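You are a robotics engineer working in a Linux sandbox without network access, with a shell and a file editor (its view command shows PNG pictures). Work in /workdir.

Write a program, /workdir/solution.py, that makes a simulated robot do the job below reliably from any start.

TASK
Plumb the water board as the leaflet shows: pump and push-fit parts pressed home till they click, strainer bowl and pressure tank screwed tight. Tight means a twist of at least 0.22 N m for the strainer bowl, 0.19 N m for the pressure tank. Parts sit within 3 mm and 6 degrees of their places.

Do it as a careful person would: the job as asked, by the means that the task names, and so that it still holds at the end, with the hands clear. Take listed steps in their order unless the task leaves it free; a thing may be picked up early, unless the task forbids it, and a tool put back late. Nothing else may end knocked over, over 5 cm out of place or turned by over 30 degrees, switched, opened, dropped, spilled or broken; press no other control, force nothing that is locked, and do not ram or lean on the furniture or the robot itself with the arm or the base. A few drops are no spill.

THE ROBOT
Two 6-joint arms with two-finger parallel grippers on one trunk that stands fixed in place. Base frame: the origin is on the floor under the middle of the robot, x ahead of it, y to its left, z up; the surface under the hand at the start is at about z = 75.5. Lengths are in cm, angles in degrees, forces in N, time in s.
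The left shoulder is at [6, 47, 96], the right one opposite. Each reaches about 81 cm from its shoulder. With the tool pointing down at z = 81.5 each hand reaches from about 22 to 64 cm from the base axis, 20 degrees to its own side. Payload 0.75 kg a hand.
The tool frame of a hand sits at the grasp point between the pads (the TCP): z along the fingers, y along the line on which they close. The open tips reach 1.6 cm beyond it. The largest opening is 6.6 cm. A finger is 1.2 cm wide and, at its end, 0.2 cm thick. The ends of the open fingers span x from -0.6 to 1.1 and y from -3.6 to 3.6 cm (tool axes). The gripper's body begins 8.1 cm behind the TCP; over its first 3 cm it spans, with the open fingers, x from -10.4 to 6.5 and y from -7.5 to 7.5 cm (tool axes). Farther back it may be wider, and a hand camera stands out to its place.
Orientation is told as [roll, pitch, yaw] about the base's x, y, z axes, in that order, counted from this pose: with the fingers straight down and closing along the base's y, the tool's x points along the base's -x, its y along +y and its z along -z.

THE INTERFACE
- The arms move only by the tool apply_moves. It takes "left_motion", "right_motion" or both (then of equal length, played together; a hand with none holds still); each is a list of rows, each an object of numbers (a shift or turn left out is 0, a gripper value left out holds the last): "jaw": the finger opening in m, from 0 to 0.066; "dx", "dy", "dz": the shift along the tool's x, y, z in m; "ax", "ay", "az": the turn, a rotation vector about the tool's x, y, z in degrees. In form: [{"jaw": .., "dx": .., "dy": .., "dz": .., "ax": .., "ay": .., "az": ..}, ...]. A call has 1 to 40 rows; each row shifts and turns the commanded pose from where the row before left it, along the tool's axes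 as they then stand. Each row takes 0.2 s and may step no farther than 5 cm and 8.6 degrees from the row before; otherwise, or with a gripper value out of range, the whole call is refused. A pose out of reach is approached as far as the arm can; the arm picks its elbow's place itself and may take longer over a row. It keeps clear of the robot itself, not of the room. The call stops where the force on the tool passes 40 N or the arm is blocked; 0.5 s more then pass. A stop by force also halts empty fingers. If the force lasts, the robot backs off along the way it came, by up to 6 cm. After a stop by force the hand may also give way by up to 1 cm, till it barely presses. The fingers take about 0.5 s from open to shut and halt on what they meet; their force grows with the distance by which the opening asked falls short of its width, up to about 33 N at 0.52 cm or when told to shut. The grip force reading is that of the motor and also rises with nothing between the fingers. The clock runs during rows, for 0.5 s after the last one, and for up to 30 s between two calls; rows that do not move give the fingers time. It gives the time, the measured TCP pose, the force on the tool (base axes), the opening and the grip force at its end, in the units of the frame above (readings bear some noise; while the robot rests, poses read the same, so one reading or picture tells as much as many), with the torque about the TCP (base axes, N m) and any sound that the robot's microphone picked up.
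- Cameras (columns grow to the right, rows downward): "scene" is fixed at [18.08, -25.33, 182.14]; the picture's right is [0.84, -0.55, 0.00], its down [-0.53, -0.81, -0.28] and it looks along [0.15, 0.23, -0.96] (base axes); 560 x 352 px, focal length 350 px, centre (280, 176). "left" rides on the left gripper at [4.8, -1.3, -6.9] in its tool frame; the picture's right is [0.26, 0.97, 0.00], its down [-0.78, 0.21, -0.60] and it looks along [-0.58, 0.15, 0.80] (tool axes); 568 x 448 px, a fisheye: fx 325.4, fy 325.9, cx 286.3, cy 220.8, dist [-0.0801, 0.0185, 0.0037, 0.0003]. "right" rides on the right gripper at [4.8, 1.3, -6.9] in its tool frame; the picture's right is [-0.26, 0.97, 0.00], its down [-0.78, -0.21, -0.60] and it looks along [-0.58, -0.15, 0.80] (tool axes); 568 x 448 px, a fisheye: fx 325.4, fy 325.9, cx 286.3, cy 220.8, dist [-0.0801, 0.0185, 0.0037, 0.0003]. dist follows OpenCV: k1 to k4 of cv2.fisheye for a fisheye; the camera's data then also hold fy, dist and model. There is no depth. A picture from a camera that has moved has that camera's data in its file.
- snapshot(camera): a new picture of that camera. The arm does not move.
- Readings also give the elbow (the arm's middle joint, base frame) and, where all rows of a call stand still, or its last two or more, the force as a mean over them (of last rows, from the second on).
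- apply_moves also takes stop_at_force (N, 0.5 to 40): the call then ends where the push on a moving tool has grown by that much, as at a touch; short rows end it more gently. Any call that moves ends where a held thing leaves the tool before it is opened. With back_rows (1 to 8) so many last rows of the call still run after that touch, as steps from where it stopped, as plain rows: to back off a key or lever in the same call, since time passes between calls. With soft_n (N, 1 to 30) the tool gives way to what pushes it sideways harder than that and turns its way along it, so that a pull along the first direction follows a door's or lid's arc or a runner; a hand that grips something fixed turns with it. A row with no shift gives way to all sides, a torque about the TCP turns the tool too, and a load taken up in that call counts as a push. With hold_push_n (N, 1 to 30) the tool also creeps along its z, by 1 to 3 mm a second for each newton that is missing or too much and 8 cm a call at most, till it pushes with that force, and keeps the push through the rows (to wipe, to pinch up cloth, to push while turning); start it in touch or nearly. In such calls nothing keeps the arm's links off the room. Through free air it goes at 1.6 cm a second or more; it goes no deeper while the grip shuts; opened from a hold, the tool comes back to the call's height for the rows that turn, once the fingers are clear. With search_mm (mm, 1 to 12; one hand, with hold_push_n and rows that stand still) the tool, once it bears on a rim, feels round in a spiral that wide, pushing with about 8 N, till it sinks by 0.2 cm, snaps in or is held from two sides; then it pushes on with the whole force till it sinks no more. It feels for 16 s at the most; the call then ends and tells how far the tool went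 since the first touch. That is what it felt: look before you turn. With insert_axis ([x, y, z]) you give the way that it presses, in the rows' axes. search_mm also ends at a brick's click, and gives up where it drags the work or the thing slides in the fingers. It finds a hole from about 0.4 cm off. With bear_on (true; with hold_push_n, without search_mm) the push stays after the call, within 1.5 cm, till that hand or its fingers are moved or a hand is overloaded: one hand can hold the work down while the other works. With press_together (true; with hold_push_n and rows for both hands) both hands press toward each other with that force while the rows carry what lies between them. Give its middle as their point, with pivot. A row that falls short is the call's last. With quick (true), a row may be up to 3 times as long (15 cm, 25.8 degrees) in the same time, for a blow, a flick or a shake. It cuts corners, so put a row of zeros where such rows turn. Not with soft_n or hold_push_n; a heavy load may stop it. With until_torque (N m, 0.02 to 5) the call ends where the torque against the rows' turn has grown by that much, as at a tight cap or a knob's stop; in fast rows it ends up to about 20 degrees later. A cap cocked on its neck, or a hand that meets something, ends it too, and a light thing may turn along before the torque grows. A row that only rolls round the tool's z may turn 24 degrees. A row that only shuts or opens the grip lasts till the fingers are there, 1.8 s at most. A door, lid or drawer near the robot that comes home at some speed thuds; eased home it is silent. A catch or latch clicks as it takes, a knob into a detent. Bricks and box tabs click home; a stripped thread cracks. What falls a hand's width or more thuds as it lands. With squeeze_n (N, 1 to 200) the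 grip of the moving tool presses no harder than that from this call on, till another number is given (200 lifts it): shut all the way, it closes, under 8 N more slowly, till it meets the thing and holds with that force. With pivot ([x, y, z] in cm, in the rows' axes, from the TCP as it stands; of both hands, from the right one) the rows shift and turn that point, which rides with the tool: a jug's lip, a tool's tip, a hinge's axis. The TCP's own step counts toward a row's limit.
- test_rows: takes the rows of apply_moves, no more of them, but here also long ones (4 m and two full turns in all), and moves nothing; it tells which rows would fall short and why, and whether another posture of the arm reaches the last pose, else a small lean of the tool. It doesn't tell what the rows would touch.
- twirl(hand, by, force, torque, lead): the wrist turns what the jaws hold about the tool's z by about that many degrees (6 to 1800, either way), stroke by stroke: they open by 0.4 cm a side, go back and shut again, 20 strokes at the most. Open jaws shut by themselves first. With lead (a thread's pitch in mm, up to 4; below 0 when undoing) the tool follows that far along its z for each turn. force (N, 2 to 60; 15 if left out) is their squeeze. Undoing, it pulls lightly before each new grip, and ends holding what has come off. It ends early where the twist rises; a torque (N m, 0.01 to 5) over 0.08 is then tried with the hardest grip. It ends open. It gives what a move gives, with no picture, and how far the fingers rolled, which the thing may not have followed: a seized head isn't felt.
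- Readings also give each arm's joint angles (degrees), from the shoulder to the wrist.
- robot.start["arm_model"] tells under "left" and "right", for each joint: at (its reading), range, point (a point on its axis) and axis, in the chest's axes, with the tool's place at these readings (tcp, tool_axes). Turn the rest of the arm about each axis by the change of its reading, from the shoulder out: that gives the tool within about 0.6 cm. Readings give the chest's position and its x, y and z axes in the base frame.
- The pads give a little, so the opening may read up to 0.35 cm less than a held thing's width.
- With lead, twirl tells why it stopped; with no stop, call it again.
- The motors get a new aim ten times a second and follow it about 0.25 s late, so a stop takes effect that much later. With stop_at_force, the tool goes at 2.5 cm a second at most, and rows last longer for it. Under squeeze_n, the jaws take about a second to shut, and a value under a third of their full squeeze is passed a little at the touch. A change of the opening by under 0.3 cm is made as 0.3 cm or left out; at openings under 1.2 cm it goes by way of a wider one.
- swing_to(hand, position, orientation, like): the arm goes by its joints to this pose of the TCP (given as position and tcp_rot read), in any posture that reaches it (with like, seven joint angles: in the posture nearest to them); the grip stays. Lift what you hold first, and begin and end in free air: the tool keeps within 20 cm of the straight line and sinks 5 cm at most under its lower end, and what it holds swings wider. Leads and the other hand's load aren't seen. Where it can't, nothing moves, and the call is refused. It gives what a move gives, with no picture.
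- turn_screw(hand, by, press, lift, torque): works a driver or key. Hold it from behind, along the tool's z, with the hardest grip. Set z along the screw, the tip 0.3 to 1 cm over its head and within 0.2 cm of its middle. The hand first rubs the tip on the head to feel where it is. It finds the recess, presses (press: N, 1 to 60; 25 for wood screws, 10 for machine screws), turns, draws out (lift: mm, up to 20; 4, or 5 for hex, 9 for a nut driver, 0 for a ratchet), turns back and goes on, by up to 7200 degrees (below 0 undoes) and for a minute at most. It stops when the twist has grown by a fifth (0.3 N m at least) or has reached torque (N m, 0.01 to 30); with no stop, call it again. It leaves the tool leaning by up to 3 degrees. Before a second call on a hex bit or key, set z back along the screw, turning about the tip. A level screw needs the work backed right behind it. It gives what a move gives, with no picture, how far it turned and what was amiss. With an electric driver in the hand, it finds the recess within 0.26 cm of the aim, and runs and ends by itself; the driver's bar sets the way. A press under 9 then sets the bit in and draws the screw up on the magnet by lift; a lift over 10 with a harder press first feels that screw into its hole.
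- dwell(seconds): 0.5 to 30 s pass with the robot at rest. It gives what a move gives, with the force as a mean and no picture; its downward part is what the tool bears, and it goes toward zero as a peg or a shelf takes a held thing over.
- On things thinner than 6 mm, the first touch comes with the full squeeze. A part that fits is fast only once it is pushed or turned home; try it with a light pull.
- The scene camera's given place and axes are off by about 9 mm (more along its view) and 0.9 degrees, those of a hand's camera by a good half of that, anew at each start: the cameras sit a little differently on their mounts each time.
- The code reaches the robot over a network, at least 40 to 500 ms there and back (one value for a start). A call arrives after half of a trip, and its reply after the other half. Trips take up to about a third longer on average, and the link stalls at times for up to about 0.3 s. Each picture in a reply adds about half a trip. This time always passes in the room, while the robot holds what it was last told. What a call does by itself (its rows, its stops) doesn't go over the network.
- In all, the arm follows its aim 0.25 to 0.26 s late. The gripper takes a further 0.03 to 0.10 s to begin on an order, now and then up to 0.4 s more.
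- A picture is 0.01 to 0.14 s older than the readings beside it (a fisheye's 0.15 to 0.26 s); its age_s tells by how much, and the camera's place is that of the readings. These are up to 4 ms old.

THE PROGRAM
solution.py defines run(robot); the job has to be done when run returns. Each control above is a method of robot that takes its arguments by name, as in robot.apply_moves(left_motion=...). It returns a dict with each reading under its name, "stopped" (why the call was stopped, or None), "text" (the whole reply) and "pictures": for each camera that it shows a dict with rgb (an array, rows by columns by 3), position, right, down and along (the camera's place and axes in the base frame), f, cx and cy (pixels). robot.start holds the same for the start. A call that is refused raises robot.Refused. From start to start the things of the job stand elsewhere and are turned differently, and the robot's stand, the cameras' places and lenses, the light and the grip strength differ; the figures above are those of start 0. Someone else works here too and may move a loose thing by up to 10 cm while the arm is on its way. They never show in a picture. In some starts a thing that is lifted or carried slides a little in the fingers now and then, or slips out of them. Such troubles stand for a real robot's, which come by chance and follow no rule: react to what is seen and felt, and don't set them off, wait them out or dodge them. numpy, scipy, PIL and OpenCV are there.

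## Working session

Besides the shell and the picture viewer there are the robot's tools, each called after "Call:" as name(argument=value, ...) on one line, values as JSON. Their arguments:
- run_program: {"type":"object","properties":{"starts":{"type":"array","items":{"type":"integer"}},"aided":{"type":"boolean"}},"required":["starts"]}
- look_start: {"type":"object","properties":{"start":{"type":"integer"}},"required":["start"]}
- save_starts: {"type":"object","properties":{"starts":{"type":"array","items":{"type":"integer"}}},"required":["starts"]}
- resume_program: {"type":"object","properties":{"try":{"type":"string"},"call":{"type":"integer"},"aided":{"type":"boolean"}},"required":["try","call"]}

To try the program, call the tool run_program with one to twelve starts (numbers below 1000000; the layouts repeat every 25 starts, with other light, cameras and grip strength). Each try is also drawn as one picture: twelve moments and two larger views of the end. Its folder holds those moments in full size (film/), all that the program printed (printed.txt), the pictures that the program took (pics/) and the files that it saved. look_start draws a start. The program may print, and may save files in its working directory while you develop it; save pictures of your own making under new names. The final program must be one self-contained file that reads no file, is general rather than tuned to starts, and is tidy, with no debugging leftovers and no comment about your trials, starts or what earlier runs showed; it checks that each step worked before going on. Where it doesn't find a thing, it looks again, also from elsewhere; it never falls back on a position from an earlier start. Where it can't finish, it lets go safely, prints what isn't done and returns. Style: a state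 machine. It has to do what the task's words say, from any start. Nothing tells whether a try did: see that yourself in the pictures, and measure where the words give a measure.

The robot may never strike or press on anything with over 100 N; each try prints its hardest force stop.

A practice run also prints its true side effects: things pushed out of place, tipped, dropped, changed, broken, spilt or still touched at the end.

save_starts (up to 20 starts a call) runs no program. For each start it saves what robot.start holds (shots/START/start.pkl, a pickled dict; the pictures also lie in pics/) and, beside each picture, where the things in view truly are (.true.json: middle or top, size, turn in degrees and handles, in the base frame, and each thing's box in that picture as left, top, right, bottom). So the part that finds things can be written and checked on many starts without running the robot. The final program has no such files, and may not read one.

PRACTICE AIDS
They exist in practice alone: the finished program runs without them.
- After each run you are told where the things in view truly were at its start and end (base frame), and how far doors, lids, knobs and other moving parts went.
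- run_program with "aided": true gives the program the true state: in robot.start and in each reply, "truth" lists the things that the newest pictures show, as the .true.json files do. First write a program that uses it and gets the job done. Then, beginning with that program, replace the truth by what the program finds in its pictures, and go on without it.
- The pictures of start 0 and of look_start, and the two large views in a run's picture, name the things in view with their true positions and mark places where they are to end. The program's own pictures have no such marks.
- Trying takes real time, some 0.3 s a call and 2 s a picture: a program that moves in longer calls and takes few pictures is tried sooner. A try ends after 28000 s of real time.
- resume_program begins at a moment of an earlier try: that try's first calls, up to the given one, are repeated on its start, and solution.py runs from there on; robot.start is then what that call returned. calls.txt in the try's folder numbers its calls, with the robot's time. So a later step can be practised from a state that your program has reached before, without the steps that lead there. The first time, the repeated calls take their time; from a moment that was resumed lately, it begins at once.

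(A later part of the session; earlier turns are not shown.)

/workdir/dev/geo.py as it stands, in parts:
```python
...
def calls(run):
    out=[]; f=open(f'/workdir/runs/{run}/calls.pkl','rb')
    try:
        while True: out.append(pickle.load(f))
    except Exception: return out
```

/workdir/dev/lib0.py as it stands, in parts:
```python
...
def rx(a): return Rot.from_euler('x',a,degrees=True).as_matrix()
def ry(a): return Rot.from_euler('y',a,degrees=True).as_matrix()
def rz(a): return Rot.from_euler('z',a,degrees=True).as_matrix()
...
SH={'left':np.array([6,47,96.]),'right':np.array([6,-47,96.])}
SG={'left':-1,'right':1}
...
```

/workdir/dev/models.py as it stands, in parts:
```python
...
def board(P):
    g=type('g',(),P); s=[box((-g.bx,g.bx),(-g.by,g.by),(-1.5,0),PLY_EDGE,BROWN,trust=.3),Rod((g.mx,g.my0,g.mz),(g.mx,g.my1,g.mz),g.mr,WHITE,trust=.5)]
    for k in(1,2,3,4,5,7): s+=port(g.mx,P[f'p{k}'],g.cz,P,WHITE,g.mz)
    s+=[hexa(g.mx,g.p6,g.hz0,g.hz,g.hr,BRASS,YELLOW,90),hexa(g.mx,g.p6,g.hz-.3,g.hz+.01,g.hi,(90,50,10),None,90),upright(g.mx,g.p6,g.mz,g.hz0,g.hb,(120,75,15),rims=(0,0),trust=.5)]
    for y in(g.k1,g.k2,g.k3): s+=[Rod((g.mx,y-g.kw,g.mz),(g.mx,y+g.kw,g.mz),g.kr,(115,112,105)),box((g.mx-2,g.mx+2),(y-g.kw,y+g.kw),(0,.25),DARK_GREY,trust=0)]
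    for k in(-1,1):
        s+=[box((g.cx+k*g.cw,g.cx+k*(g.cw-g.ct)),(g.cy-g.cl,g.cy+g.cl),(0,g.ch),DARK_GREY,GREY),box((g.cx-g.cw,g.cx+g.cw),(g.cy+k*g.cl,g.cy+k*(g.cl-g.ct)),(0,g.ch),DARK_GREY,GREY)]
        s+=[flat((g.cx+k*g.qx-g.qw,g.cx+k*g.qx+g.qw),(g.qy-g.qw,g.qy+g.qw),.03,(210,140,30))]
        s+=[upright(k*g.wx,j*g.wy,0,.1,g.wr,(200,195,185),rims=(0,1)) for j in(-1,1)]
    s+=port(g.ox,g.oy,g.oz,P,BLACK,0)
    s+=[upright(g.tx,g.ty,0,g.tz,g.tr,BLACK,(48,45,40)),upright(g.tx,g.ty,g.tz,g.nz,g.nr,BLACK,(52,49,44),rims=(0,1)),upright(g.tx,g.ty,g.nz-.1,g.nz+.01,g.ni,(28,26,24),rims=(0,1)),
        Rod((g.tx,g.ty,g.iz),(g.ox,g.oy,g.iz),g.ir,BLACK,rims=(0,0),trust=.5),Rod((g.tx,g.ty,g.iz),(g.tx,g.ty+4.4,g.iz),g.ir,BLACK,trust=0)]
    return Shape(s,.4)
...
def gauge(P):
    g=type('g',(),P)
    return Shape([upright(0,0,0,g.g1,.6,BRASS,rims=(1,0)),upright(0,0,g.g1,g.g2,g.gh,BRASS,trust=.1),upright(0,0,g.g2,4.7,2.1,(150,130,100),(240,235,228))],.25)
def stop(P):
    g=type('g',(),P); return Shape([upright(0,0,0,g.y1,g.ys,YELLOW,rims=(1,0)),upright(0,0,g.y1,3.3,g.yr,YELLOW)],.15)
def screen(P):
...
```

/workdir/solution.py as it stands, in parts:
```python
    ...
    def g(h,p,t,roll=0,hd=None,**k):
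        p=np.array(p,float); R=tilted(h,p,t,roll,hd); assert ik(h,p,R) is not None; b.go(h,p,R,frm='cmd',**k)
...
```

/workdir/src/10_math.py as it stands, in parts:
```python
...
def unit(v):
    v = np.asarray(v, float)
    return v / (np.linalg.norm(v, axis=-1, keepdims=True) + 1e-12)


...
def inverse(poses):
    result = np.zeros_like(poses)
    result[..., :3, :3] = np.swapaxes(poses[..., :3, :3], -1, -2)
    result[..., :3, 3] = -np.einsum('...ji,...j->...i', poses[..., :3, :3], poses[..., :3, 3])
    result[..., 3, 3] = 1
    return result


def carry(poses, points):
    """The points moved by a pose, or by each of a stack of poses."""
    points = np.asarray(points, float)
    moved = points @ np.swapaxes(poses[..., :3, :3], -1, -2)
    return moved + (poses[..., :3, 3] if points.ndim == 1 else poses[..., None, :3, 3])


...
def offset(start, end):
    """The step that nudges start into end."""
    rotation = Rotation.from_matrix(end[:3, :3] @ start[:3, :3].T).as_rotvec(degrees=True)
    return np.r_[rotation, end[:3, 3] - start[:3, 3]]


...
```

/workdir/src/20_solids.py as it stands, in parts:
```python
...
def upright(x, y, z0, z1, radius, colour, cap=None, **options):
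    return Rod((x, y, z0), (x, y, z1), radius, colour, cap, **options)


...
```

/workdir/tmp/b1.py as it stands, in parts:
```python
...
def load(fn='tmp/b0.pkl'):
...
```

View /workdir/tmp/m.png

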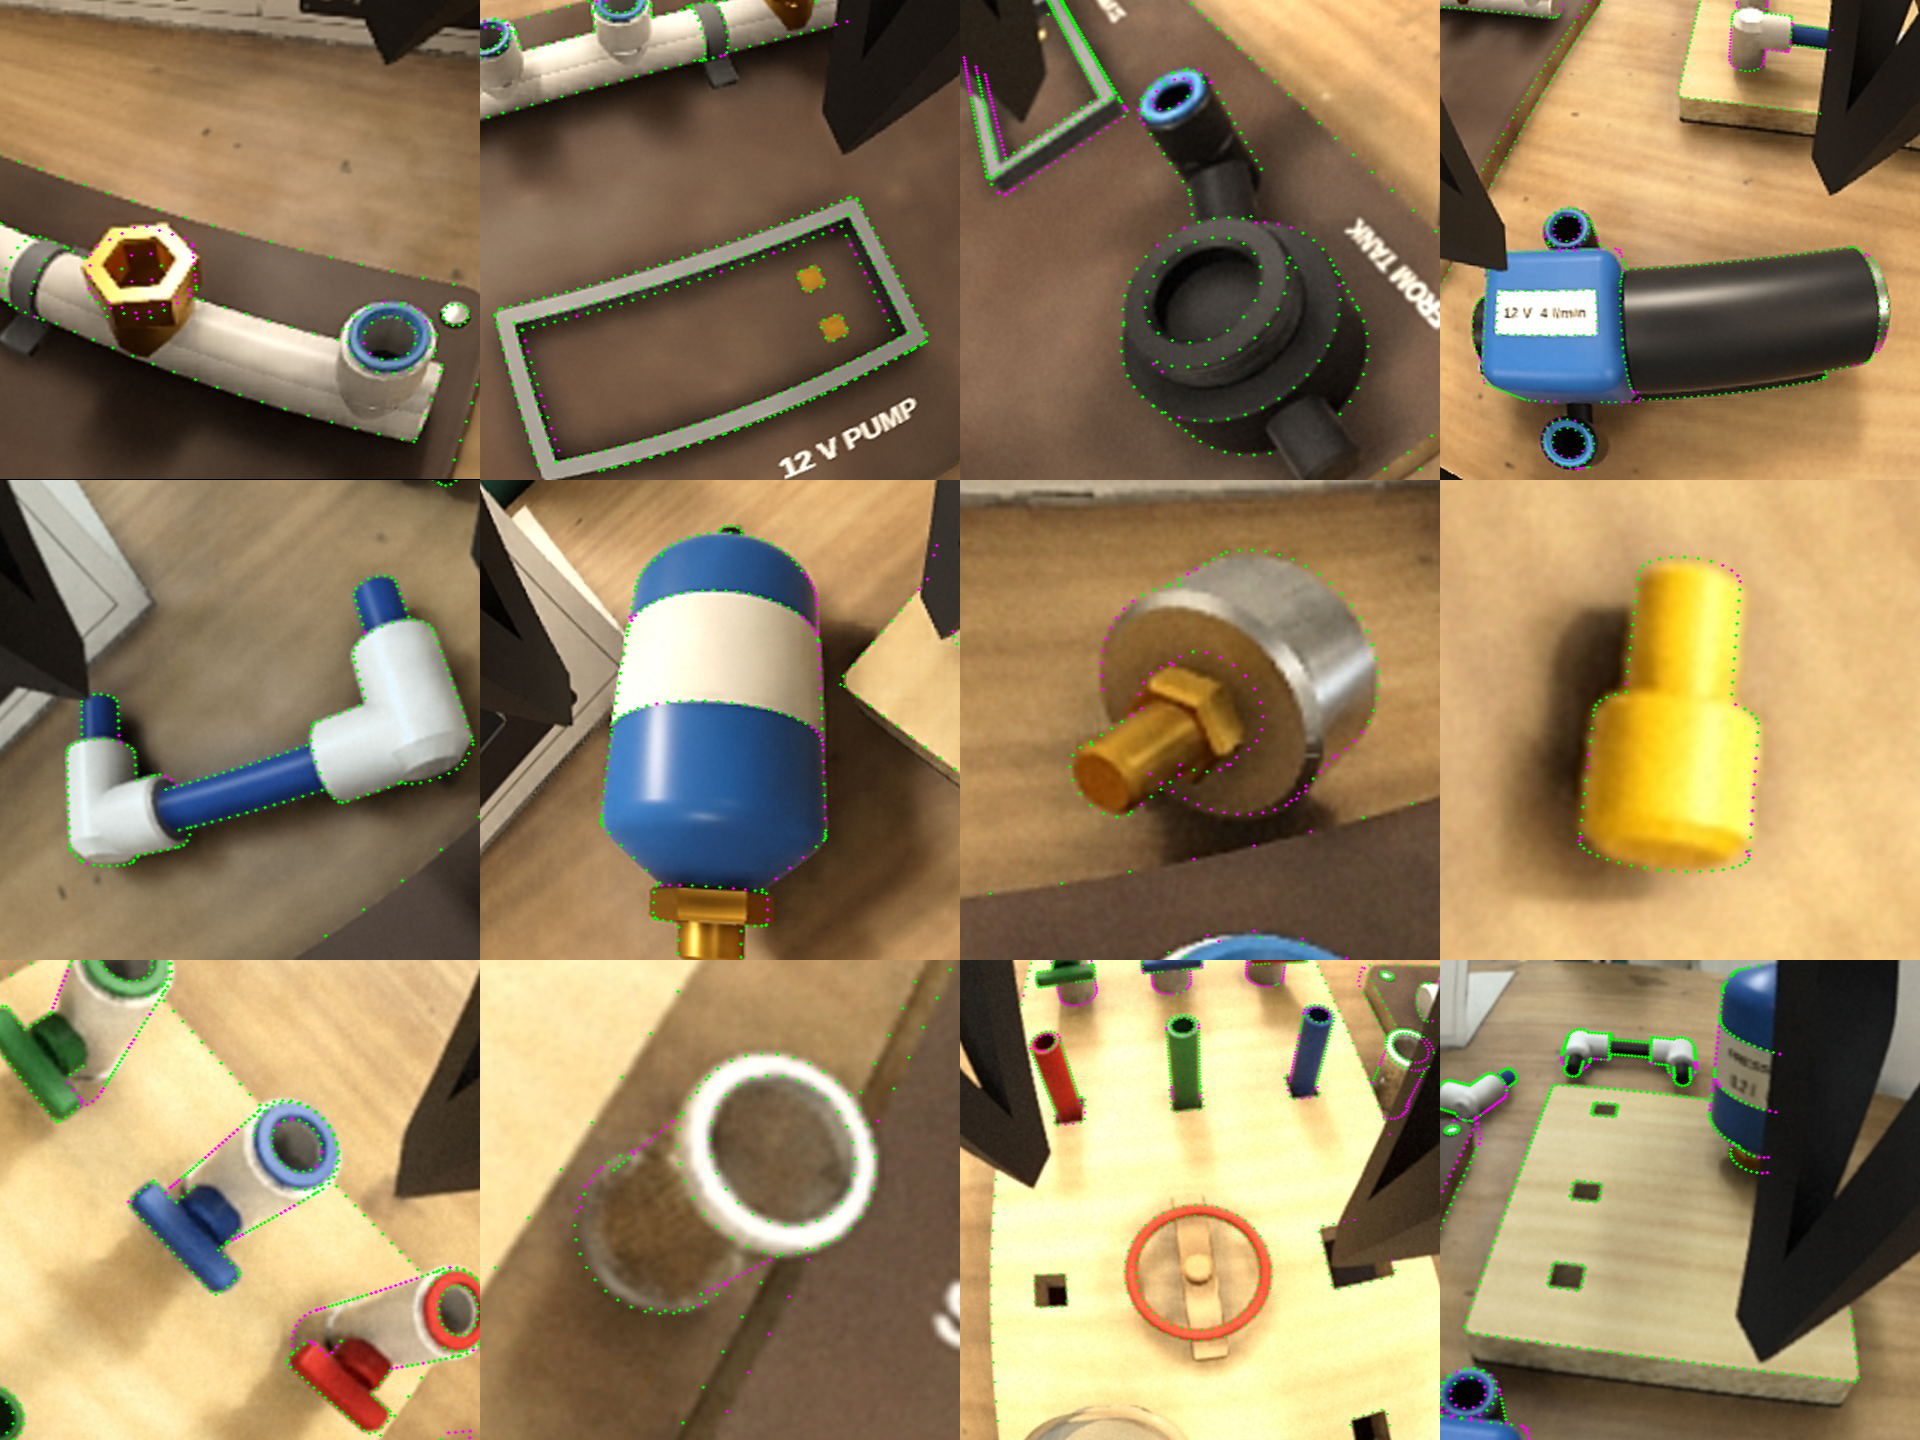

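```bash
cd /workdir; python3 - <<'EOF'
s=open('dev/models.py').read()
s=s.replace("BRASS,YELLOW,90)","BRASS,YELLOW,0)").replace("(90,50,10),None,90)","(90,50,10),None,0)")
s=s.replace("upright(0,0,g.g2,4.7,2.1,(150,130,100),(240,235,228))]","upright(0,0,g.g2,g.g2+.2,1.9,(140,110,70),end_radius=2.1,rims=(0,0),trust=.5),upright(0,0,g.g2+.2,4.7,2.1,(150,130,100),(240,235,228),rims=(0,1))]")
s=s.replace("upright(0,0,g.y1,3.3,g.yr,YELLOW)]","upright(0,0,g.y1,3.15,g.yr,YELLOW),upright(0,0,3.15,3.3,g.yr,YELLOW,end_radius=.72,rims=(0,1))]")
open('dev/models.py','w').write(s)
EOF
time python3 tmp/b1.py tmp/b1.pkl "(4,3,2,2,1.5)" "P.update(ct=.61,ch=.71,rh=.71,f1w=1.31,f3w=.71,jw=.71,hz=4.4,hz0=3.5,hr=1.41,hi=.85,hb=1.1,g1=2.0,g2=2.7,gh=.91)" | sed 's/np.float64//g' | head -8 | cut -c1-2600
```

```text
spread 4 rms 0.978 support [0.82 0.85 0.82 0.82]
spread 3 rms 0.781 support [0.81 0.84 0.81 0.81]
spread 2 rms 0.651 support [0.79 0.82 0.79 0.79]
spread 2 rms 0.63 support [0.79 0.82 0.78 0.78]
spread 1.5 rms 0.592 support [0.77 0.8  0.77 0.77]
bx=12.471(0.006), by=20.511(0.006), mx=7.464(0.006), mz=1.308(0.008), mr=1.097(0.003), my0=-19.261(0.012), my1=18.783(0.011), sr=1.096(0.003), sz=3.984(0.008), cr=0.964(0.001), cz=4.017(0.006), br=0.604(0.002), p1=17.020(0.007), p2=11.826(0.007), p3=6.617(0.008), p4=1.001(0.008), p5=-4.214(0.008), p6=-11.500(0.009), p7=-17.796(0.008), hz=4.074(0.012), hz0=3.210(0.023), hr=1.450(0.006), hi=0.786(0.016), hb=1.177(0.015), k1=14.409(0.027), k2=3.799(0.038), k3=-7.822(0.041), kw=0.606(0.020), kr=1.104(0.005), cx=-4.519(0.006), cy=-3.507(0.007), cw=3.009(0.002), cl=6.623(0.004), ct=0.595(0.003), ch=0.794(0.006), ox=-9.010(0.007), oy=10.019(0.009), oz=4.040(0.008), tx=-7.004(0.006), ty=16.006(0.007), tr=2.697(0.003), tz=2.238(0.010), nr=1.918(0.004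), nz=3.481(0.008), ni=1.377(0.004), wx=11.303(0.006), wy=19.301(0.007), wr=0.406(0.004), qy=-7.509(0.011), qx=1.001(0.009), qw=0.412(0.006), ir=0.627(0.012), uy=4.670(0.020), ux=4.523(0.006), uz=3.922(0.012), uh0=2.181(0.019), uh1=7.268(0.023), uhw=2.576(0.009), umr=2.439(0.006), umz=3.678(0.015), um0=-6.801(0.018), uer=2.141(0.026), ul0=2.951(0.020), ul1=6.587(0.022), ulw=0.815(0.004), ukr=1.397(0.027), uk1=8.133(0.031), ubw=2.347(0.009), ubl=5.887(0.027), usr=1.063(0.011), lr=1.027(0.002), l0=1.732(0.006), l1=2.256(0.004), lt=0.574(0.002), ar=2.786(0.007), a0=1.060(0.034), a1=1.836(0.023), a2=3.334(0.021), a3=10.491(0.019), a4=11.058(0.023), a5=12.299(0.026), ab0=5.770(0.014), ab1=8.813(0.013), as_=0.778(0.009), ah=1.373(0.022), an=1.107(0.040), ar4=2.521(0.018), av=0.424(0.006), g1=1.965(0.085), g2=2.643(0.076), gh=0.898(0.037), gf=1.950(0.100), y1=1.727(0.015), ys=0.593(0.005), ei=0.913(0.003), eh=0.220(0.011), em=1.101(0.009), vr=1.077(0.003), vz=5.536(0.007), vc=0.958(0.002), vb=0.565(0.003), vhx=-1.972(0.006), vhz=2.862(0.008), vhl=1.399(0.004), vhr=0.382(0.003), vsr=0.716(0.006), rh=0.637(0.004), f1x=-4.492(0.007), f1y=-5.505(0.006), f1w=1.243(0.003), f2x=-4.492(0.008), f2y=5.998(0.007), f2w=0.634(0.005), f3x=-11.484(0.009), f3y=-4.504(0.010), f3w=0.633(0.006), j1x=-6.011(0.015), j1y=4.486(0.019), j2y=-4.499(0.016), j3x=-0.515(0.015), j3y=4.494(0.009), j4x=6.984(0.011), j5x=3.996(0.015), j5y=-4.003(0.014), jw=0.652(0.004), j5w=0.841(0.009)
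0 [('pump', array([ 32.25, -33.57,  74.  ])), ('board', array([43.01, -0.01, 75.49]))] {'ring': (0.92), 'screen': (0.85), 'pump': (0.74), 'long': (0.82), 'short': (0.75), 'tank': (0.68), 'gauge': (0.84), 'stop': (0.81), 'blue riser': (0.62), 'red riser': (0.82), 'green riser': (0.71), 'blue valve': (0.68), 'red valve': (0.68), 'green valve': (0.67), 'rack': (0.93), 'holder': (0.96), 'board': (0.75)}
4 [('pump', array([ 37.15, -30.85,  74.  ])), ('board', array([48.03, -0.03, 75.5 ]))] {'ring': (0.95), 'screen': (0.84), 'pump': (0.7), 'long': (0.84), 'short': (0.84), 'tank': (0.7), 'gauge': (0.89), 'stop': (0.87), 'blue riser': (0.72), 'red riser': (0.82), 'green riser': (0.8), 'blue valve': (0.72), 'red valve': (0.75), 'green valve': (0.68), 'rack': (0.94), 'holder': (0.97), 'board': (0.78)}
real	3m25.638s
user	3m25.259s
sys	0m0.261s
```

View /workdir/tmp/m.png

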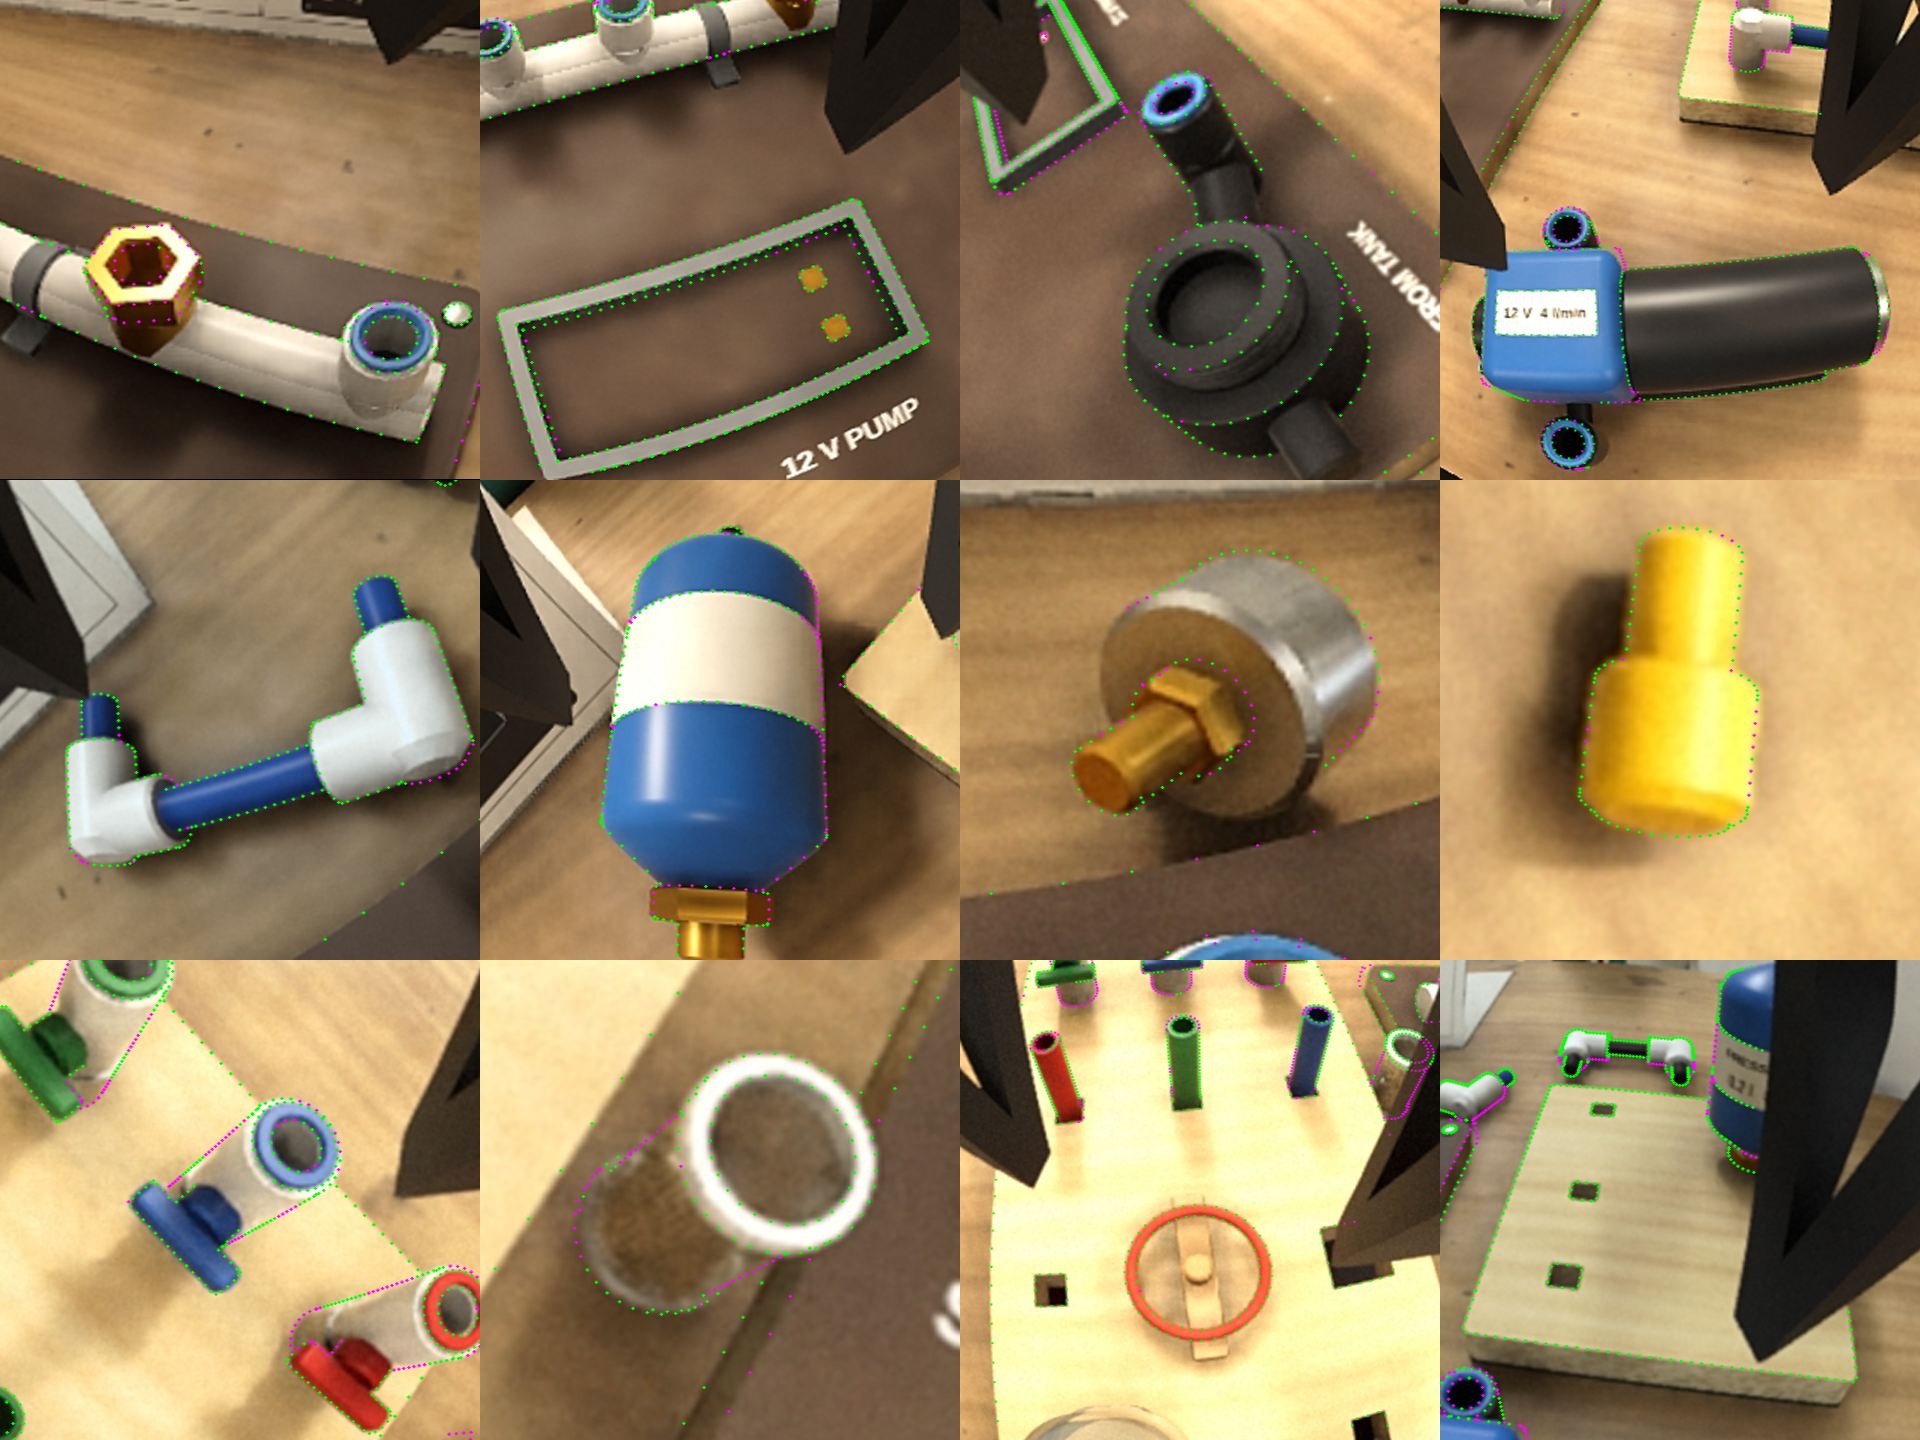

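```bash
cd /workdir; cat > tmp/k0.py <<'EOF'
import sys; sys.path.insert(0,'dev')
from models import *
D=pickle.load(open('tmp/b1.pkl','rb'))
for s in (0,4):
    for i,(p,tool,mount,q,h,sup) in enumerate(D[s]['V']):
        T=p@inverse(mount); e=offset(tool,T); rad=unit((tool[:3,3]-(6,47 if h=='left' else -47,0))*(1,1,0)); B=np.array([rad,np.cross(Z,rad),Z])
        print(s,i,h[0],q.round(0),'rot(r,t,z)',(B@e[:3]).round(1),'pos',(B@e[3:]).round(2),'wrist',(B@(carry(T,(0,0,-20))-carry(tool,(0,0,-20)))).round(2))
EOF
python3 tmp/k0.py
```

```text
0 0 r [55. 33. 65.  0. 74.  0.] rot(r,t,z) [-0.7  1.4  2.5] pos [-0.18 -0.41 -0.02] wrist [ 0.31 -0.29  0.05]
0 1 r [38. 24. 93.  1. 37. -0.] rot(r,t,z) [-1.3  1.7  2.5] pos [ 0.06 -0.2  -0.21] wrist [ 0.59 -0.15  0.04]
0 2 r [53. 49. 50.  0. 81. 60.] rot(r,t,z) [-0.6  1.4  2.6] pos [-0.23 -0.44  0.08] wrist [ 0.26 -0.24  0.08]
0 3 r [ 28.  -2. 127.   1.  54.  -0.] rot(r,t,z) [-0.4  1.5  2.9] pos [-0.02 -0.28 -0.02] wrist [ 0.5  -0.15 -0.01]
0 4 r [ 11. -16. 151.  36.  31.  -1.] rot(r,t,z) [-0.2  0.6  3.5] pos [ 0.07  0.2  -0.11] wrist [ 0.54 -0.16 -0.02]
0 5 r [13. 24. 94.  1. 61. -0.] rot(r,t,z) [-0.4  1.5  2.8] pos [ 0.04 -0.13 -0.04] wrist [ 0.58 -0.   -0.03]
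0 6 r [  4.  13. 122.  33.  29.  10.] rot(r,t,z) [-0.6  0.9  3.4] pos [ 0.13  0.28 -0.17] wrist [ 0.66  0.06 -0.02]
0 7 r [16. 43. 61.  1. 75. -0.] rot(r,t,z) [-0.4  1.6  2.7] pos [-0.   -0.14 -0.04] wrist [ 0.57 -0.   -0.04]
0 8 r [10. 27. 98. 24. 37. 21.] rot(r,t,z) [-0.6  1.   3.2] pos [ 0.06  0.13 -0.24] wrist [ 0.61 -0.04 -0.07]
0 9 r [21. 56. 37.  1. 77. -0.] rot(r,t,z) [-0.9  1.7  2.4] pos [-0.03 -0.11 -0.13] wrist [ 0.56  0.05 -0.04]
0 10 r [16. 44. 70. 18. 47. 29.] rot(r,t,z) [-0.8  0.8  3. ] pos [-0.04  0.05 -0.27] wrist [ 0.42 -0.05 -0.12]
0 11 l [50. 20. 87. -0. 64.  0.] rot(r,t,z) [-1.6  0.8  0.4] pos [-0.43 -0.04  0.72] wrist [-0.16  0.49  0.76]
0 12 l [38. 27. 92. -1. 36.  1.] rot(r,t,z) [-1.5  1.   0.7] pos [-0.4   0.14  0.49] wrist [-0.07  0.51  0.64]
0 13 l [47. 24. 95. -1. 61.  1.] rot(r,t,z) [-1.5  0.8  0.6] pos [-0.26 -0.12  0.78] wrist [0.03 0.41 0.77]
0 14 l [  38.    9.  128.   40.   22. -134.] rot(r,t,z) [-2.2  0.2  0.2] pos [-0.4   0.39  0.49] wrist [-0.34  1.02  0.37]
0 15 l [ 23.  -3. 134.  -0.  49.   0.] rot(r,t,z) [-1.3  0.9  0.9] pos [-0.12 -0.25  0.68] wrist [0.21 0.2  0.68]
0 16 l [  6. -18. 154.  35.  30.  -1.] rot(r,t,z) [-1.6  0.4  0.6] pos [ 0.19 -0.23  0.86] wrist [0.27 0.2  0.79]
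0 17 l [ 24.  11. 119.   0.  50.   0.] rot(r,t,z) [-1.2  0.9  0.9] pos [-0.13 -0.24  0.7 ] wrist [0.18 0.17 0.7 ]
0 18 l [ 12.  -1. 141.  37.  25.   1.] rot(r,t,z) [-1.6  0.3  0.7] pos [ 0.18 -0.15  0.74] wrist [0.23 0.26 0.66]
0 19 l [17. 34. 77. -0. 70.  0.] rot(r,t,z) [-1.6  0.9  0.3] pos [-0.18 -0.22  0.7 ] wrist [0.11 0.33 0.69]
0 20 l [ 10.  19. 108.  23.  35.  20.] rot(r,t,z) [-1.5  0.9  0.4] pos [ 0.08 -0.06  0.72] wrist [0.34 0.38 0.71]
0 21 l [32. 32. 86.  0. 62.  0.] rot(r,t,z) [-1.7  0.9  0.6] pos [-0.19 -0.12  0.75] wrist [0.13 0.46 0.75]
0 22 l [ 24.  19. 115.  28.  29.  14.] rot(r,t,z) [-1.4  0.4  0.7] pos [ 0.04 -0.04  0.72] wrist [0.14 0.33 0.67]
0 23 l [ -0.  10. 122.   0.  48.   0.] rot(r,t,z) [-0.8  1.4  0.7] pos [ 0.05 -0.38  0.74] wrist [ 0.52 -0.12  0.73]
0 24 l [-14.  -2. 145.  43.  23.  -6.] rot(r,t,z) [-1.2  0.4  0.4] pos [ 0.28 -0.34  0.91] wrist [ 0.37 -0.01  0.86]
0 25 l [-1. 31. 87.  0. 62. -0.] rot(r,t,z) [-0.3  1.3  0.1] pos [-0.   -0.51  0.73] wrist [ 0.46 -0.4   0.72]
0 26 l [-10.  19. 116.  30.  29.  12.] rot(r,t,z) [-0.6  0.3  0.5] pos [ 0.09 -0.31  0.76] wrist [ 0.15 -0.18  0.75]
4 0 r [51. 37. 57. -1. 77.  1.] rot(r,t,z) [ 3.6 -1.8  0.2] pos [-0.06  0.36  0.54] wrist [-0.68 -0.89  0.42]
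4 1 r [35. 30. 84. -1. 41.  1.] rot(r,t,z) [ 2.8 -1.7 -1.2] pos [-0.04 -0.18  0.41] wrist [-0.58 -0.87  0.14]
4 2 r [49. 58. 34. -1. 88. 60.] rot(r,t,z) [ 3.8 -1.9  0.3] pos [-0.11  0.33  0.38] wrist [-0.75 -0.98  0.35]
4 3 r [ 28.   8. 115.  -1.  57.   1.] rot(r,t,z) [ 3.1 -1.7 -1.5] pos [0.1  0.41 0.12] wrist [-0.49 -0.64  0.1 ]
4 4 r [ 15.  -5. 141.  31.  29.   6.] rot(r,t,z) [ 1.3 -2.  -2.7] pos [ 0.29 -0.42  0.46] wrist [-0.54 -0.47  0.1 ]
4 5 r [27. 61. 34. -1. 68.  0.] rot(r,t,z) [ 3.4 -2.   0. ] pos [-0.23 -0.07  0.39] wrist [-0.9  -1.2   0.15]
4 6 r [22. 57. 48. 13. 57. 34.] rot(r,t,z) [ 2.9 -2.4 -0.9] pos [-0.   -0.37  0.56] wrist [-0.82 -1.17  0.08]
4 7 r [16. 58. 40. -1. 65.  0.] rot(r,t,z) [ 3.1 -1.9 -0.2] pos [-0.16 -0.2   0.28] wrist [-0.78 -1.19  0.05]
4 8 r [11. 54. 52. 14. 55. 34.] rot(r,t,z) [ 2.8 -2.6 -1. ] pos [-0.   -0.52  0.42] wrist [-0.91 -1.28 -0.1 ]
4 9 r [11. 42. 52. -0. 89.  0.] rot(r,t,z) [ 3.7 -1.9 -0.1] pos [-0.19  0.1   0.09] wrist [-0.86 -1.18  0.07]
4 10 r [ 4. 17. 97. 17. 48. 27.] rot(r,t,z) [ 2.3 -2.1 -1.7] pos [ 0.12 -0.42  0.5 ] wrist [-0.67 -0.93  0.07]
4 11 l [47. 27. 76. -0. 67.  1.] rot(r,t,z) [-0.4  0.8 -2.1] pos [-0.06  0.25 -0.06] wrist [ 0.21  0.53 -0.01]
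4 12 l [36. 33. 81. -0. 41. -0.] rot(r,t,z) [ 0.3  0.8 -1.7] pos [-0.01  0.37 -0.09] wrist [0.25 0.53 0.03]
4 13 l [44. 30. 85. -0. 65.  0.] rot(r,t,z) [-0.7  0.8 -1.8] pos [-0.05  0.23 -0.03] wrist [ 0.22  0.47 -0.03]
4 14 l [  36.   14.  120.   35.   23. -128.] rot(r,t,z) [-0.1  0.2 -1.8] pos [-0.01  0.2  -0.02] wrist [ 0.16  0.51 -0.  ]
4 15 l [ 22.   3. 124.  -0.  51.   0.] rot(r,t,z) [-0.6  0.6 -1.6] pos [ 0.07  0.04 -0.01] wrist [ 0.29  0.24 -0.01]
4 16 l [  7. -10. 147.  35.  28.   2.] rot(r,t,z) [-0.2 -0.2 -1.4] pos [ 0.19 -0.    0.13] wrist [0.23 0.23 0.1 ]
4 17 l [ 22.  17. 108.  -0.  54.   0.] rot(r,t,z) [-0.6  0.6 -1.6] pos [0.05 0.06 0.07] wrist [0.26 0.27 0.07]
4 18 l [ 12.   5. 132.  34.  26.   6.] rot(r,t,z) [-0.  -0.3 -1.4] pos [0.17 0.08 0.07] wrist [0.18 0.27 0.03]
4 19 l [16. 42. 60.  0. 77.  0.] rot(r,t,z) [-0.9  0.6 -2. ] pos [0.   0.08 0.04] wrist [0.24 0.39 0.03]
4 20 l [ 9. 25. 98. 21. 39. 23.] rot(r,t,z) [-0.1  0.1 -1.6] pos [0.12 0.12 0.1 ] wrist [0.28 0.34 0.11]
4 21 l [36. 68. 22. -0. 63.  0.] rot(r,t,z) [ 0.6  0.9 -2. ] pos [-0.07  0.28 -0.1 ] wrist [0.21 0.4  0.04]
4 22 l [30. 67. 30. 17. 60. 33.] rot(r,t,z) [ 0.1  0.3 -2. ] pos [-0.04  0.32 -0.01] wrist [0.2  0.6  0.03]
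4 23 l [  1.  20. 105.   0.  54.   0.] rot(r,t,z) [-0.7  0.7 -1.6] pos [ 0.1  -0.07  0.07] wrist [0.35 0.18 0.07]
4 24 l [ -9.   8. 131.  36.  25.   4.] rot(r,t,z) [-0.5  0.1 -1.7] pos [ 0.23 -0.01  0.11] wrist [0.39 0.38 0.08]
4 25 l [27. 62. 30. -0. 76. -0.] rot(r,t,z) [-0.2  0.6 -2.1] pos [-0.13  0.18  0.02] wrist [0.08 0.39 0.06]
4 26 l [22. 49. 62. 16. 51. 31.] rot(r,t,z) [ 0.   0.3 -1.9] pos [0.04 0.22 0.1 ] wrist [0.28 0.43 0.14]
```

```bash
cd /workdir; cat > tmp/k1.py <<'EOF'
import sys; sys.path.insert(0,'dev')
from models import *
import lib0
D=pickle.load(open('tmp/b1.pkl','rb'))
def axes(h,q):
    s=lib0.SG[h]; A=lib0.rz(s*q[0]); sh=lib0.SH[h]; e=sh+A@lib0.ry(q[1]-lib0.E0)@[lib0.L1,0,0]; B=A@lib0.ry(q[1]+q[2]-90); w=e+B@[30,0,0]; C=B@lib0.rx(s*q[3]); E=C@lib0.ry(q[4])
    return [(sh,s*Z),(sh,A[:,1]),(e,A[:,1]),(w,s*B[:,0]),(w,C[:,1]),(w,s*E[:,0])],(sh,e,w)
def feats(h,q,tool):
    ax,(sh,e,w)=axes(h,q); p=tool[:3,3]; tw=lambda o,a:np.r_[a,np.radians(np.cross(a,p-o))]
    J=[tw(o,a) for o,a in ax]
    masses=[((sh+e)/2,.8,1),((e+w)/2,.7,2),(w+tool[:3,2]*8,.9,5)]
    tau=[sum(m*a@np.cross(c-o,-Z)/100*9.81 for c,m,k in masses if k>=j) for j,(o,a) in enumerate(ax)]
    F={'off':J,'base':[np.r_[0,0,0,a] for a in np.eye(3)],'tilt':[tw(sh,X),tw(sh,Y)],'toolp':[np.r_[0,0,0,a] for a in tool[:3,:3].T],'toolr':[tw(p,a) for a in tool[:3,:2].T],'sag':[J[j]*tau[j] for j in (1,2,3,4)],'gain':[J[j]*q[j]/57 for j in range(6)],
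      'len':[np.r_[0,0,0,unit(e-sh)],np.r_[0,0,0,unit(w-e)]]}
    return F
SD=dict(off=2,base=.5,tilt=1,toolp=.1,toolr=.3,sag=.3,gain=1,len=.3)
for names in (['off'],['off','base'],['off','base','tilt'],['off','base','toolp','toolr'],['off','base','toolp','toolr','sag'],['off','base','toolp','toolr','sag','tilt'],['off','base','toolp','toolr','sag','gain'],['off','base','toolp','toolr','sag','len'],list(SD)):
  R=[]
  for s in D:
    for hh in('left','right'):
        A=[];b=[]
        for i,(p,tool,mount,q,h,sup) in enumerate(D[s]['V']):
            if h!=hh or sup<.55 or i>22 and s==11: continue
            F=feats(h,q,tool); A.append(np.array([f for n in names for f in F[n]]).T); b.append(offset(tool,p@inverse(mount)))
        W=np.array([1/.15]*3+[1/.05]*3); sd=np.array([SD[n] for n in names for f in F[n]])
        A=np.array(A); b=np.array(b); x=np.linalg.lstsq(np.vstack([(A*W[:,None]).reshape(-1,len(sd)),np.diag(1/sd)]),np.r_[(b*W).ravel(),0*sd],rcond=None)[0]
        R.append(b-A@x)
        if names[-1]=='sag' or names==['off','base']: print('   ',s,hh[0],x.round(2))
  R=np.concatenate(R); print(names,'rms',np.sqrt((R**2).mean(0)).round(3),'med',np.median(abs(R),0).round(3))
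EOF
python3 tmp/k1.py
```

```text
['off'] rms [0.27 0.29 0.14 0.14 0.16 0.11] med [0.11 0.16 0.09 0.07 0.1  0.06]
    0 l [ 0.1  -0.3   0.49  1.61  0.79 -0.2   0.52  0.2   0.73]
    0 r [ 0.2   0.09 -0.23 -0.5   1.72 -2.31  0.53 -0.01 -0.04]
    4 l [-0.31  0.1  -0.19  0.86  0.86 -2.46  0.25  0.06  0.03]
    4 r [-1.24 -0.19 -0.63  3.65 -1.02 -1.57 -0.74 -0.25 -0.32]
    11 l [-0.7  -0.15  0.25  2.38  0.82  3.25  0.46  0.21  0.12]
    11 r [ 0.38  0.22 -0.62 -1.71  0.07 -1.58 -0.3   0.2  -0.17]
    24 l [-0.56 -0.06  0.14  2.01 -1.46  2.33 -0.29  0.21  0.2 ]
    24 r [-1.08  0.26 -1.01  3.84  2.88 -1.08  0.55 -0.36 -0.14]
['off', 'base'] rms [0.25 0.2  0.13 0.04 0.07 0.07] med [0.09 0.1  0.07 0.02 0.04 0.05]
['off', 'base', 'tilt'] rms [0.21 0.19 0.12 0.04 0.07 0.05] med [0.1  0.11 0.06 0.02 0.03 0.03]
['off', 'base', 'toolp', 'toolr'] rms [0.22 0.18 0.12 0.04 0.04 0.06] med [0.11 0.09 0.07 0.02 0.03 0.04]
    0 l [-0.28 -0.21  0.08  1.71  1.39 -0.57  0.5   0.15  0.21  0.07 -0.24 -0.43 -0.15 -0.32  0.01 -0.02  0.2   0.04]
    0 r [ 0.24  0.3  -0.07 -0.58  1.81 -2.23  0.48 -0.03  0.04 -0.06 -0.01  0.03 -0.11 -0.09 -0.01 -0.08  0.12  0.01]
    4 l [-0.37  0.   -0.27  0.89  0.97 -2.55  0.29  0.03 -0.09 -0.04 -0.06 -0.09 -0.03 -0.14  0.    0.04 -0.21  0.2 ]
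    4 r [-1.18 -0.13 -0.51  3.59 -0.62 -1.48 -0.68 -0.2  -0.43 -0.01 -0.07 -0.1  -0.16 -0.26  0.   -0.1   0.17  0.01]
    11 l [-0.67 -0.27  0.4   2.44  0.98  3.25  0.4   0.22  0.15 -0.08  0.06  0.08 -0.05 -0.07  0.01 -0.07  0.06  0.21]
    11 r [ 0.34  0.36 -0.65 -1.47  0.31 -1.72 -0.31  0.19 -0.05 -0.06 -0.02  0.1   0.18 -0.33 -0.01  0.    0.03  0.09]
    24 l [-0.61  0.05  0.64  2.22 -1.19  2.18 -0.37  0.23  0.19 -0.06  0.04 -0.02 -0.19 -0.12  0.02 -0.25  0.18  0.1 ]
    24 r [-1.06  0.15 -0.99  3.99  3.2  -1.14  0.6  -0.36 -0.14 -0.09 -0.03  0.01  0.05 -0.41  0.01  0.01  0.14  0.24]
['off', 'base', 'toolp', 'toolr', 'sag'] rms [0.22 0.17 0.11 0.04 0.04 0.06] med [0.1  0.1  0.07 0.02 0.02 0.04]
['off', 'base', 'toolp', 'toolr', 'sag', 'tilt'] rms [0.17 0.17 0.1  0.04 0.04 0.04] med [0.08 0.1  0.06 0.02 0.02 0.02]
['off', 'base', 'toolp', 'toolr', 'sag', 'gain'] rms [0.21 0.17 0.11 0.04 0.04 0.06] med [0.09 0.09 0.07 0.02 0.02 0.04]
['off', 'base', 'toolp', 'toolr', 'sag', 'len'] rms [0.22 0.18 0.11 0.04 0.04 0.06] med [0.11 0.1  0.07 0.02 0.02 0.04]
['off', 'base', 'tilt', 'toolp', 'toolr', 'sag', 'gain', 'len'] rms [0.16 0.16 0.08 0.03 0.03 0.03] med [0.08 0.09 0.05 0.02 0.02 0.02]
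```

```bash
cd /workdir; cat tmp/fr2.py | head -40; cat runs/007_start0/pics/$(ls runs/007_start0/pics | grep json | sed -n 8p) | head -c 900; python3 - <<'EOF'
import sys; sys.path.insert(0,'dev')
from geo import *
C=calls('007_start0'); print(C[-1][2]['text']); 
import json; print(json.dumps(C[0][2]['arm_model']['right'])[:900])
EOF
```

```text
import sys; sys.path.insert(0,'dev')
from geo import *; from lib0 import *
from scipy.optimize import least_squares
np.set_printoptions(precision=2,suppress=True,linewidth=200)
def grav(h,q):
    s=SG[h]; A=rz(s*q[0]); e=SH[h]+A@ry(q[1]-E0)@[L1,0,0]; B=A@ry(q[1]+q[2]-90)
    w=e+B@[L2,0,0]; R=B@rx(s*q[3])@ry(q[4])@rx(s*q[5])@C
    pts=[(SH[h]+e)/2+(e-SH[h])*.18,e+(w-e)*.45,w+R[:,2]*7-R[:,0]*1.]; m=[.8,.75,.85]
    ax=[np.array([0,0,1.]),A[:,1],A[:,1],s*B[:,0],(B@rx(s*q[3]))[:,1],s*R[:,2]]; o=[SH[h],SH[h],e,e,w,w]; first=[0,0,1,2,2,2]
    return np.array([sum(a@np.cross(pts[k]-p,[0,0,-.0981*m[k]]) for k in range(f,3)) for a,p,f in zip(ax,o,first)])
D=[]
for run in sys.argv[1:]:
  C_=calls(run)
  for h in ['right','left']:
    s=C_[0][2]; p,R=np.zeros(3),R0.copy(); P=[];Q=[];N=[]
    for k,(n,kw,r) in enumerate(C_[1:]):
        if n=='snapshot': continue
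        for row in kw.get(h+'_motion',[]):
            p=p+R@[row.get(a,0)*100 for a in('dx','dy','dz')]; R=R@Rot.from_rotvec([row.get(a,0) for a in('ax','ay','az')],degrees=True).as_matrix()
        P.append((p,R)); Q.append(ik(h,np.array(r[h+'_position']),rpy2R(r[h+'_tcp_rot']))); N.append(n)
    Q=np.array(Q); G=np.array([grav(h,q) for q in Q]); p0=np.array(s[h+'_position'])
    Qc=np.array([ik(h,p0+p,R) for p,R in P]); J=np.array([[ (ik(h,p0+p+.01*e,R)-ik(h,p0+p,R))/.01 for e in np.eye(3)] for p,R in P])
    D.append((Q,G,Qc,J,N,p0))
def model(x,d,i):
    Q,G,Qc,J,N,p0=d; qc=Qc+np.einsum('k,nkj->nj',x[18+3*i:21+3*i],J)
    b=x[:6]*G; f=x[6:12]+x[12:18]*abs(G)
    pred=np.clip(Q[:-1],(qc+b-f)[1:],(qc+b+f)[1:])
    return (pred-Q[1:])[abs(Q[1:,4])>15],qc
x0=np.r_[np.zeros(6),.2,.5,.4,.3,.3,.3,np.zeros(6),np.tile([0,0,.6],len(D))]
o=least_squares(lambda x:np.r_[np.concatenate([model(x,d,i)[0].ravel() for i,d in enumerate(D)]),x[:6]*.01,x[12:18]*.01],x0,loss='soft_l1',f_scale=.1)
print(o.x[:18].reshape(3,6)); 
for i,d in enumerate(D): print(d[5]+o.x[18+3*i:21+3*i],np.median(abs(model(o.x,d,i)[0]),0),model(o.x,d,i)[0].std(0))
d=D[1]; r,qc=model(o.x,d,1)
for k in range(36,len(qc)): print(d[4][k][:3],'dq',qc[k]-qc[k-1],'lag',qc[k]-d[0][k],'dm',d[0][k]-d[0][k-1],'G',d[1][k,1:5])
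{"position": [50.0, 43.81, 97.11], "right": [-0.2199, 0.9755, -0.0019], "down": [0.7861, 0.1784, 0.5918], "along": [0.5776, 0.1286, -0.8061], "f": 325.4, "cx": 286.3, "cy": 220.8, "fy": 325.9, "dist": [-0.0801, 0.0185, 0.0037, 0.0003], "model": "fisheye", "age_s": 0.205}time: 85.0
left_position: [44.49, 26.52, 100.35]
left_tcp_rot: [15.3, -15.8, -67.3]
left_contact_force: [-1.2, 0.1, -7.0]
left_ft_torque: [-0.08, -0.3, -0.01]
left_width: 6.6
left_gripper_force: 0.0
left_joint angles: [29.2, 2.1, 0.0, 101.2, -3.2, 55.2, -34.6]
left_elbow: [12.11, 43.61, 125.8]
right_position: [44.75, -24.31, 95.96]
right_tcp_rot: [-14.5, -20.3, 58.0]
right_contact_force: [6.5, 4.6, 3.9]
right_ft_torque: [-0.26, 0.28, -0.05]
right_width: 6.6
right_gripper_force: 0.0
right_joint angles: [32.4, 5.6, 0.0, 106.3, -6.8, 44.1, -19.1]
right_elbow: [13.52, -42.3, 125.29]
left joints allow a turn about the tool's z of: [140.0, -210.0]
right joints allow a turn about the tool's z of: [190.0, -150.0]
chest position: [0.01, 0.0, 95.99]
chest axes: [[1.0, 0.0, 0.0], [0.0, 1.0, 0.0], [0.0, 0.0, 1.0]]
{"at": [56.6, 38.97, 0.0, 48.25, 0.02, 93.7, 56.42], "range": [[-175.0, 175.0], [-104.0, 70.0], [0.0, 0.0], [2.0, 178.0], [-175.0, 175.0], [-105.0, 126.0], [-175.0, 175.0]], "point": [[6.0, -47.0, -4.81], [6.0, -47.0, 0.0], [6.0, -47.0, 0.0], [18.94, -27.38, 19.58], [29.94, -10.71, 20.54], [35.43, -2.37, 21.03], [35.34, -2.51, 10.56]], "axis": [[0.0, 0.0, 1.0], [-0.8348, 0.5506, 0.0], [0.0, 0.0, 0.0], [-0.8348, 0.5506, 0.0], [0.5499, 0.8338, 0.0484], [-0.8348, 0.5505, 0.0003], [-0.0092, -0.0134, -0.9999]], "slides": [false, false, false, false, false, false, false], "tcp": [35.26, -2.64, 1.06], "tool_axes": [[-1.0, -0.0022, 0.0084], [-0.0023, 0.9999, -0.0134], [-0.0084, -0.0134, -0.9999]]}
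```

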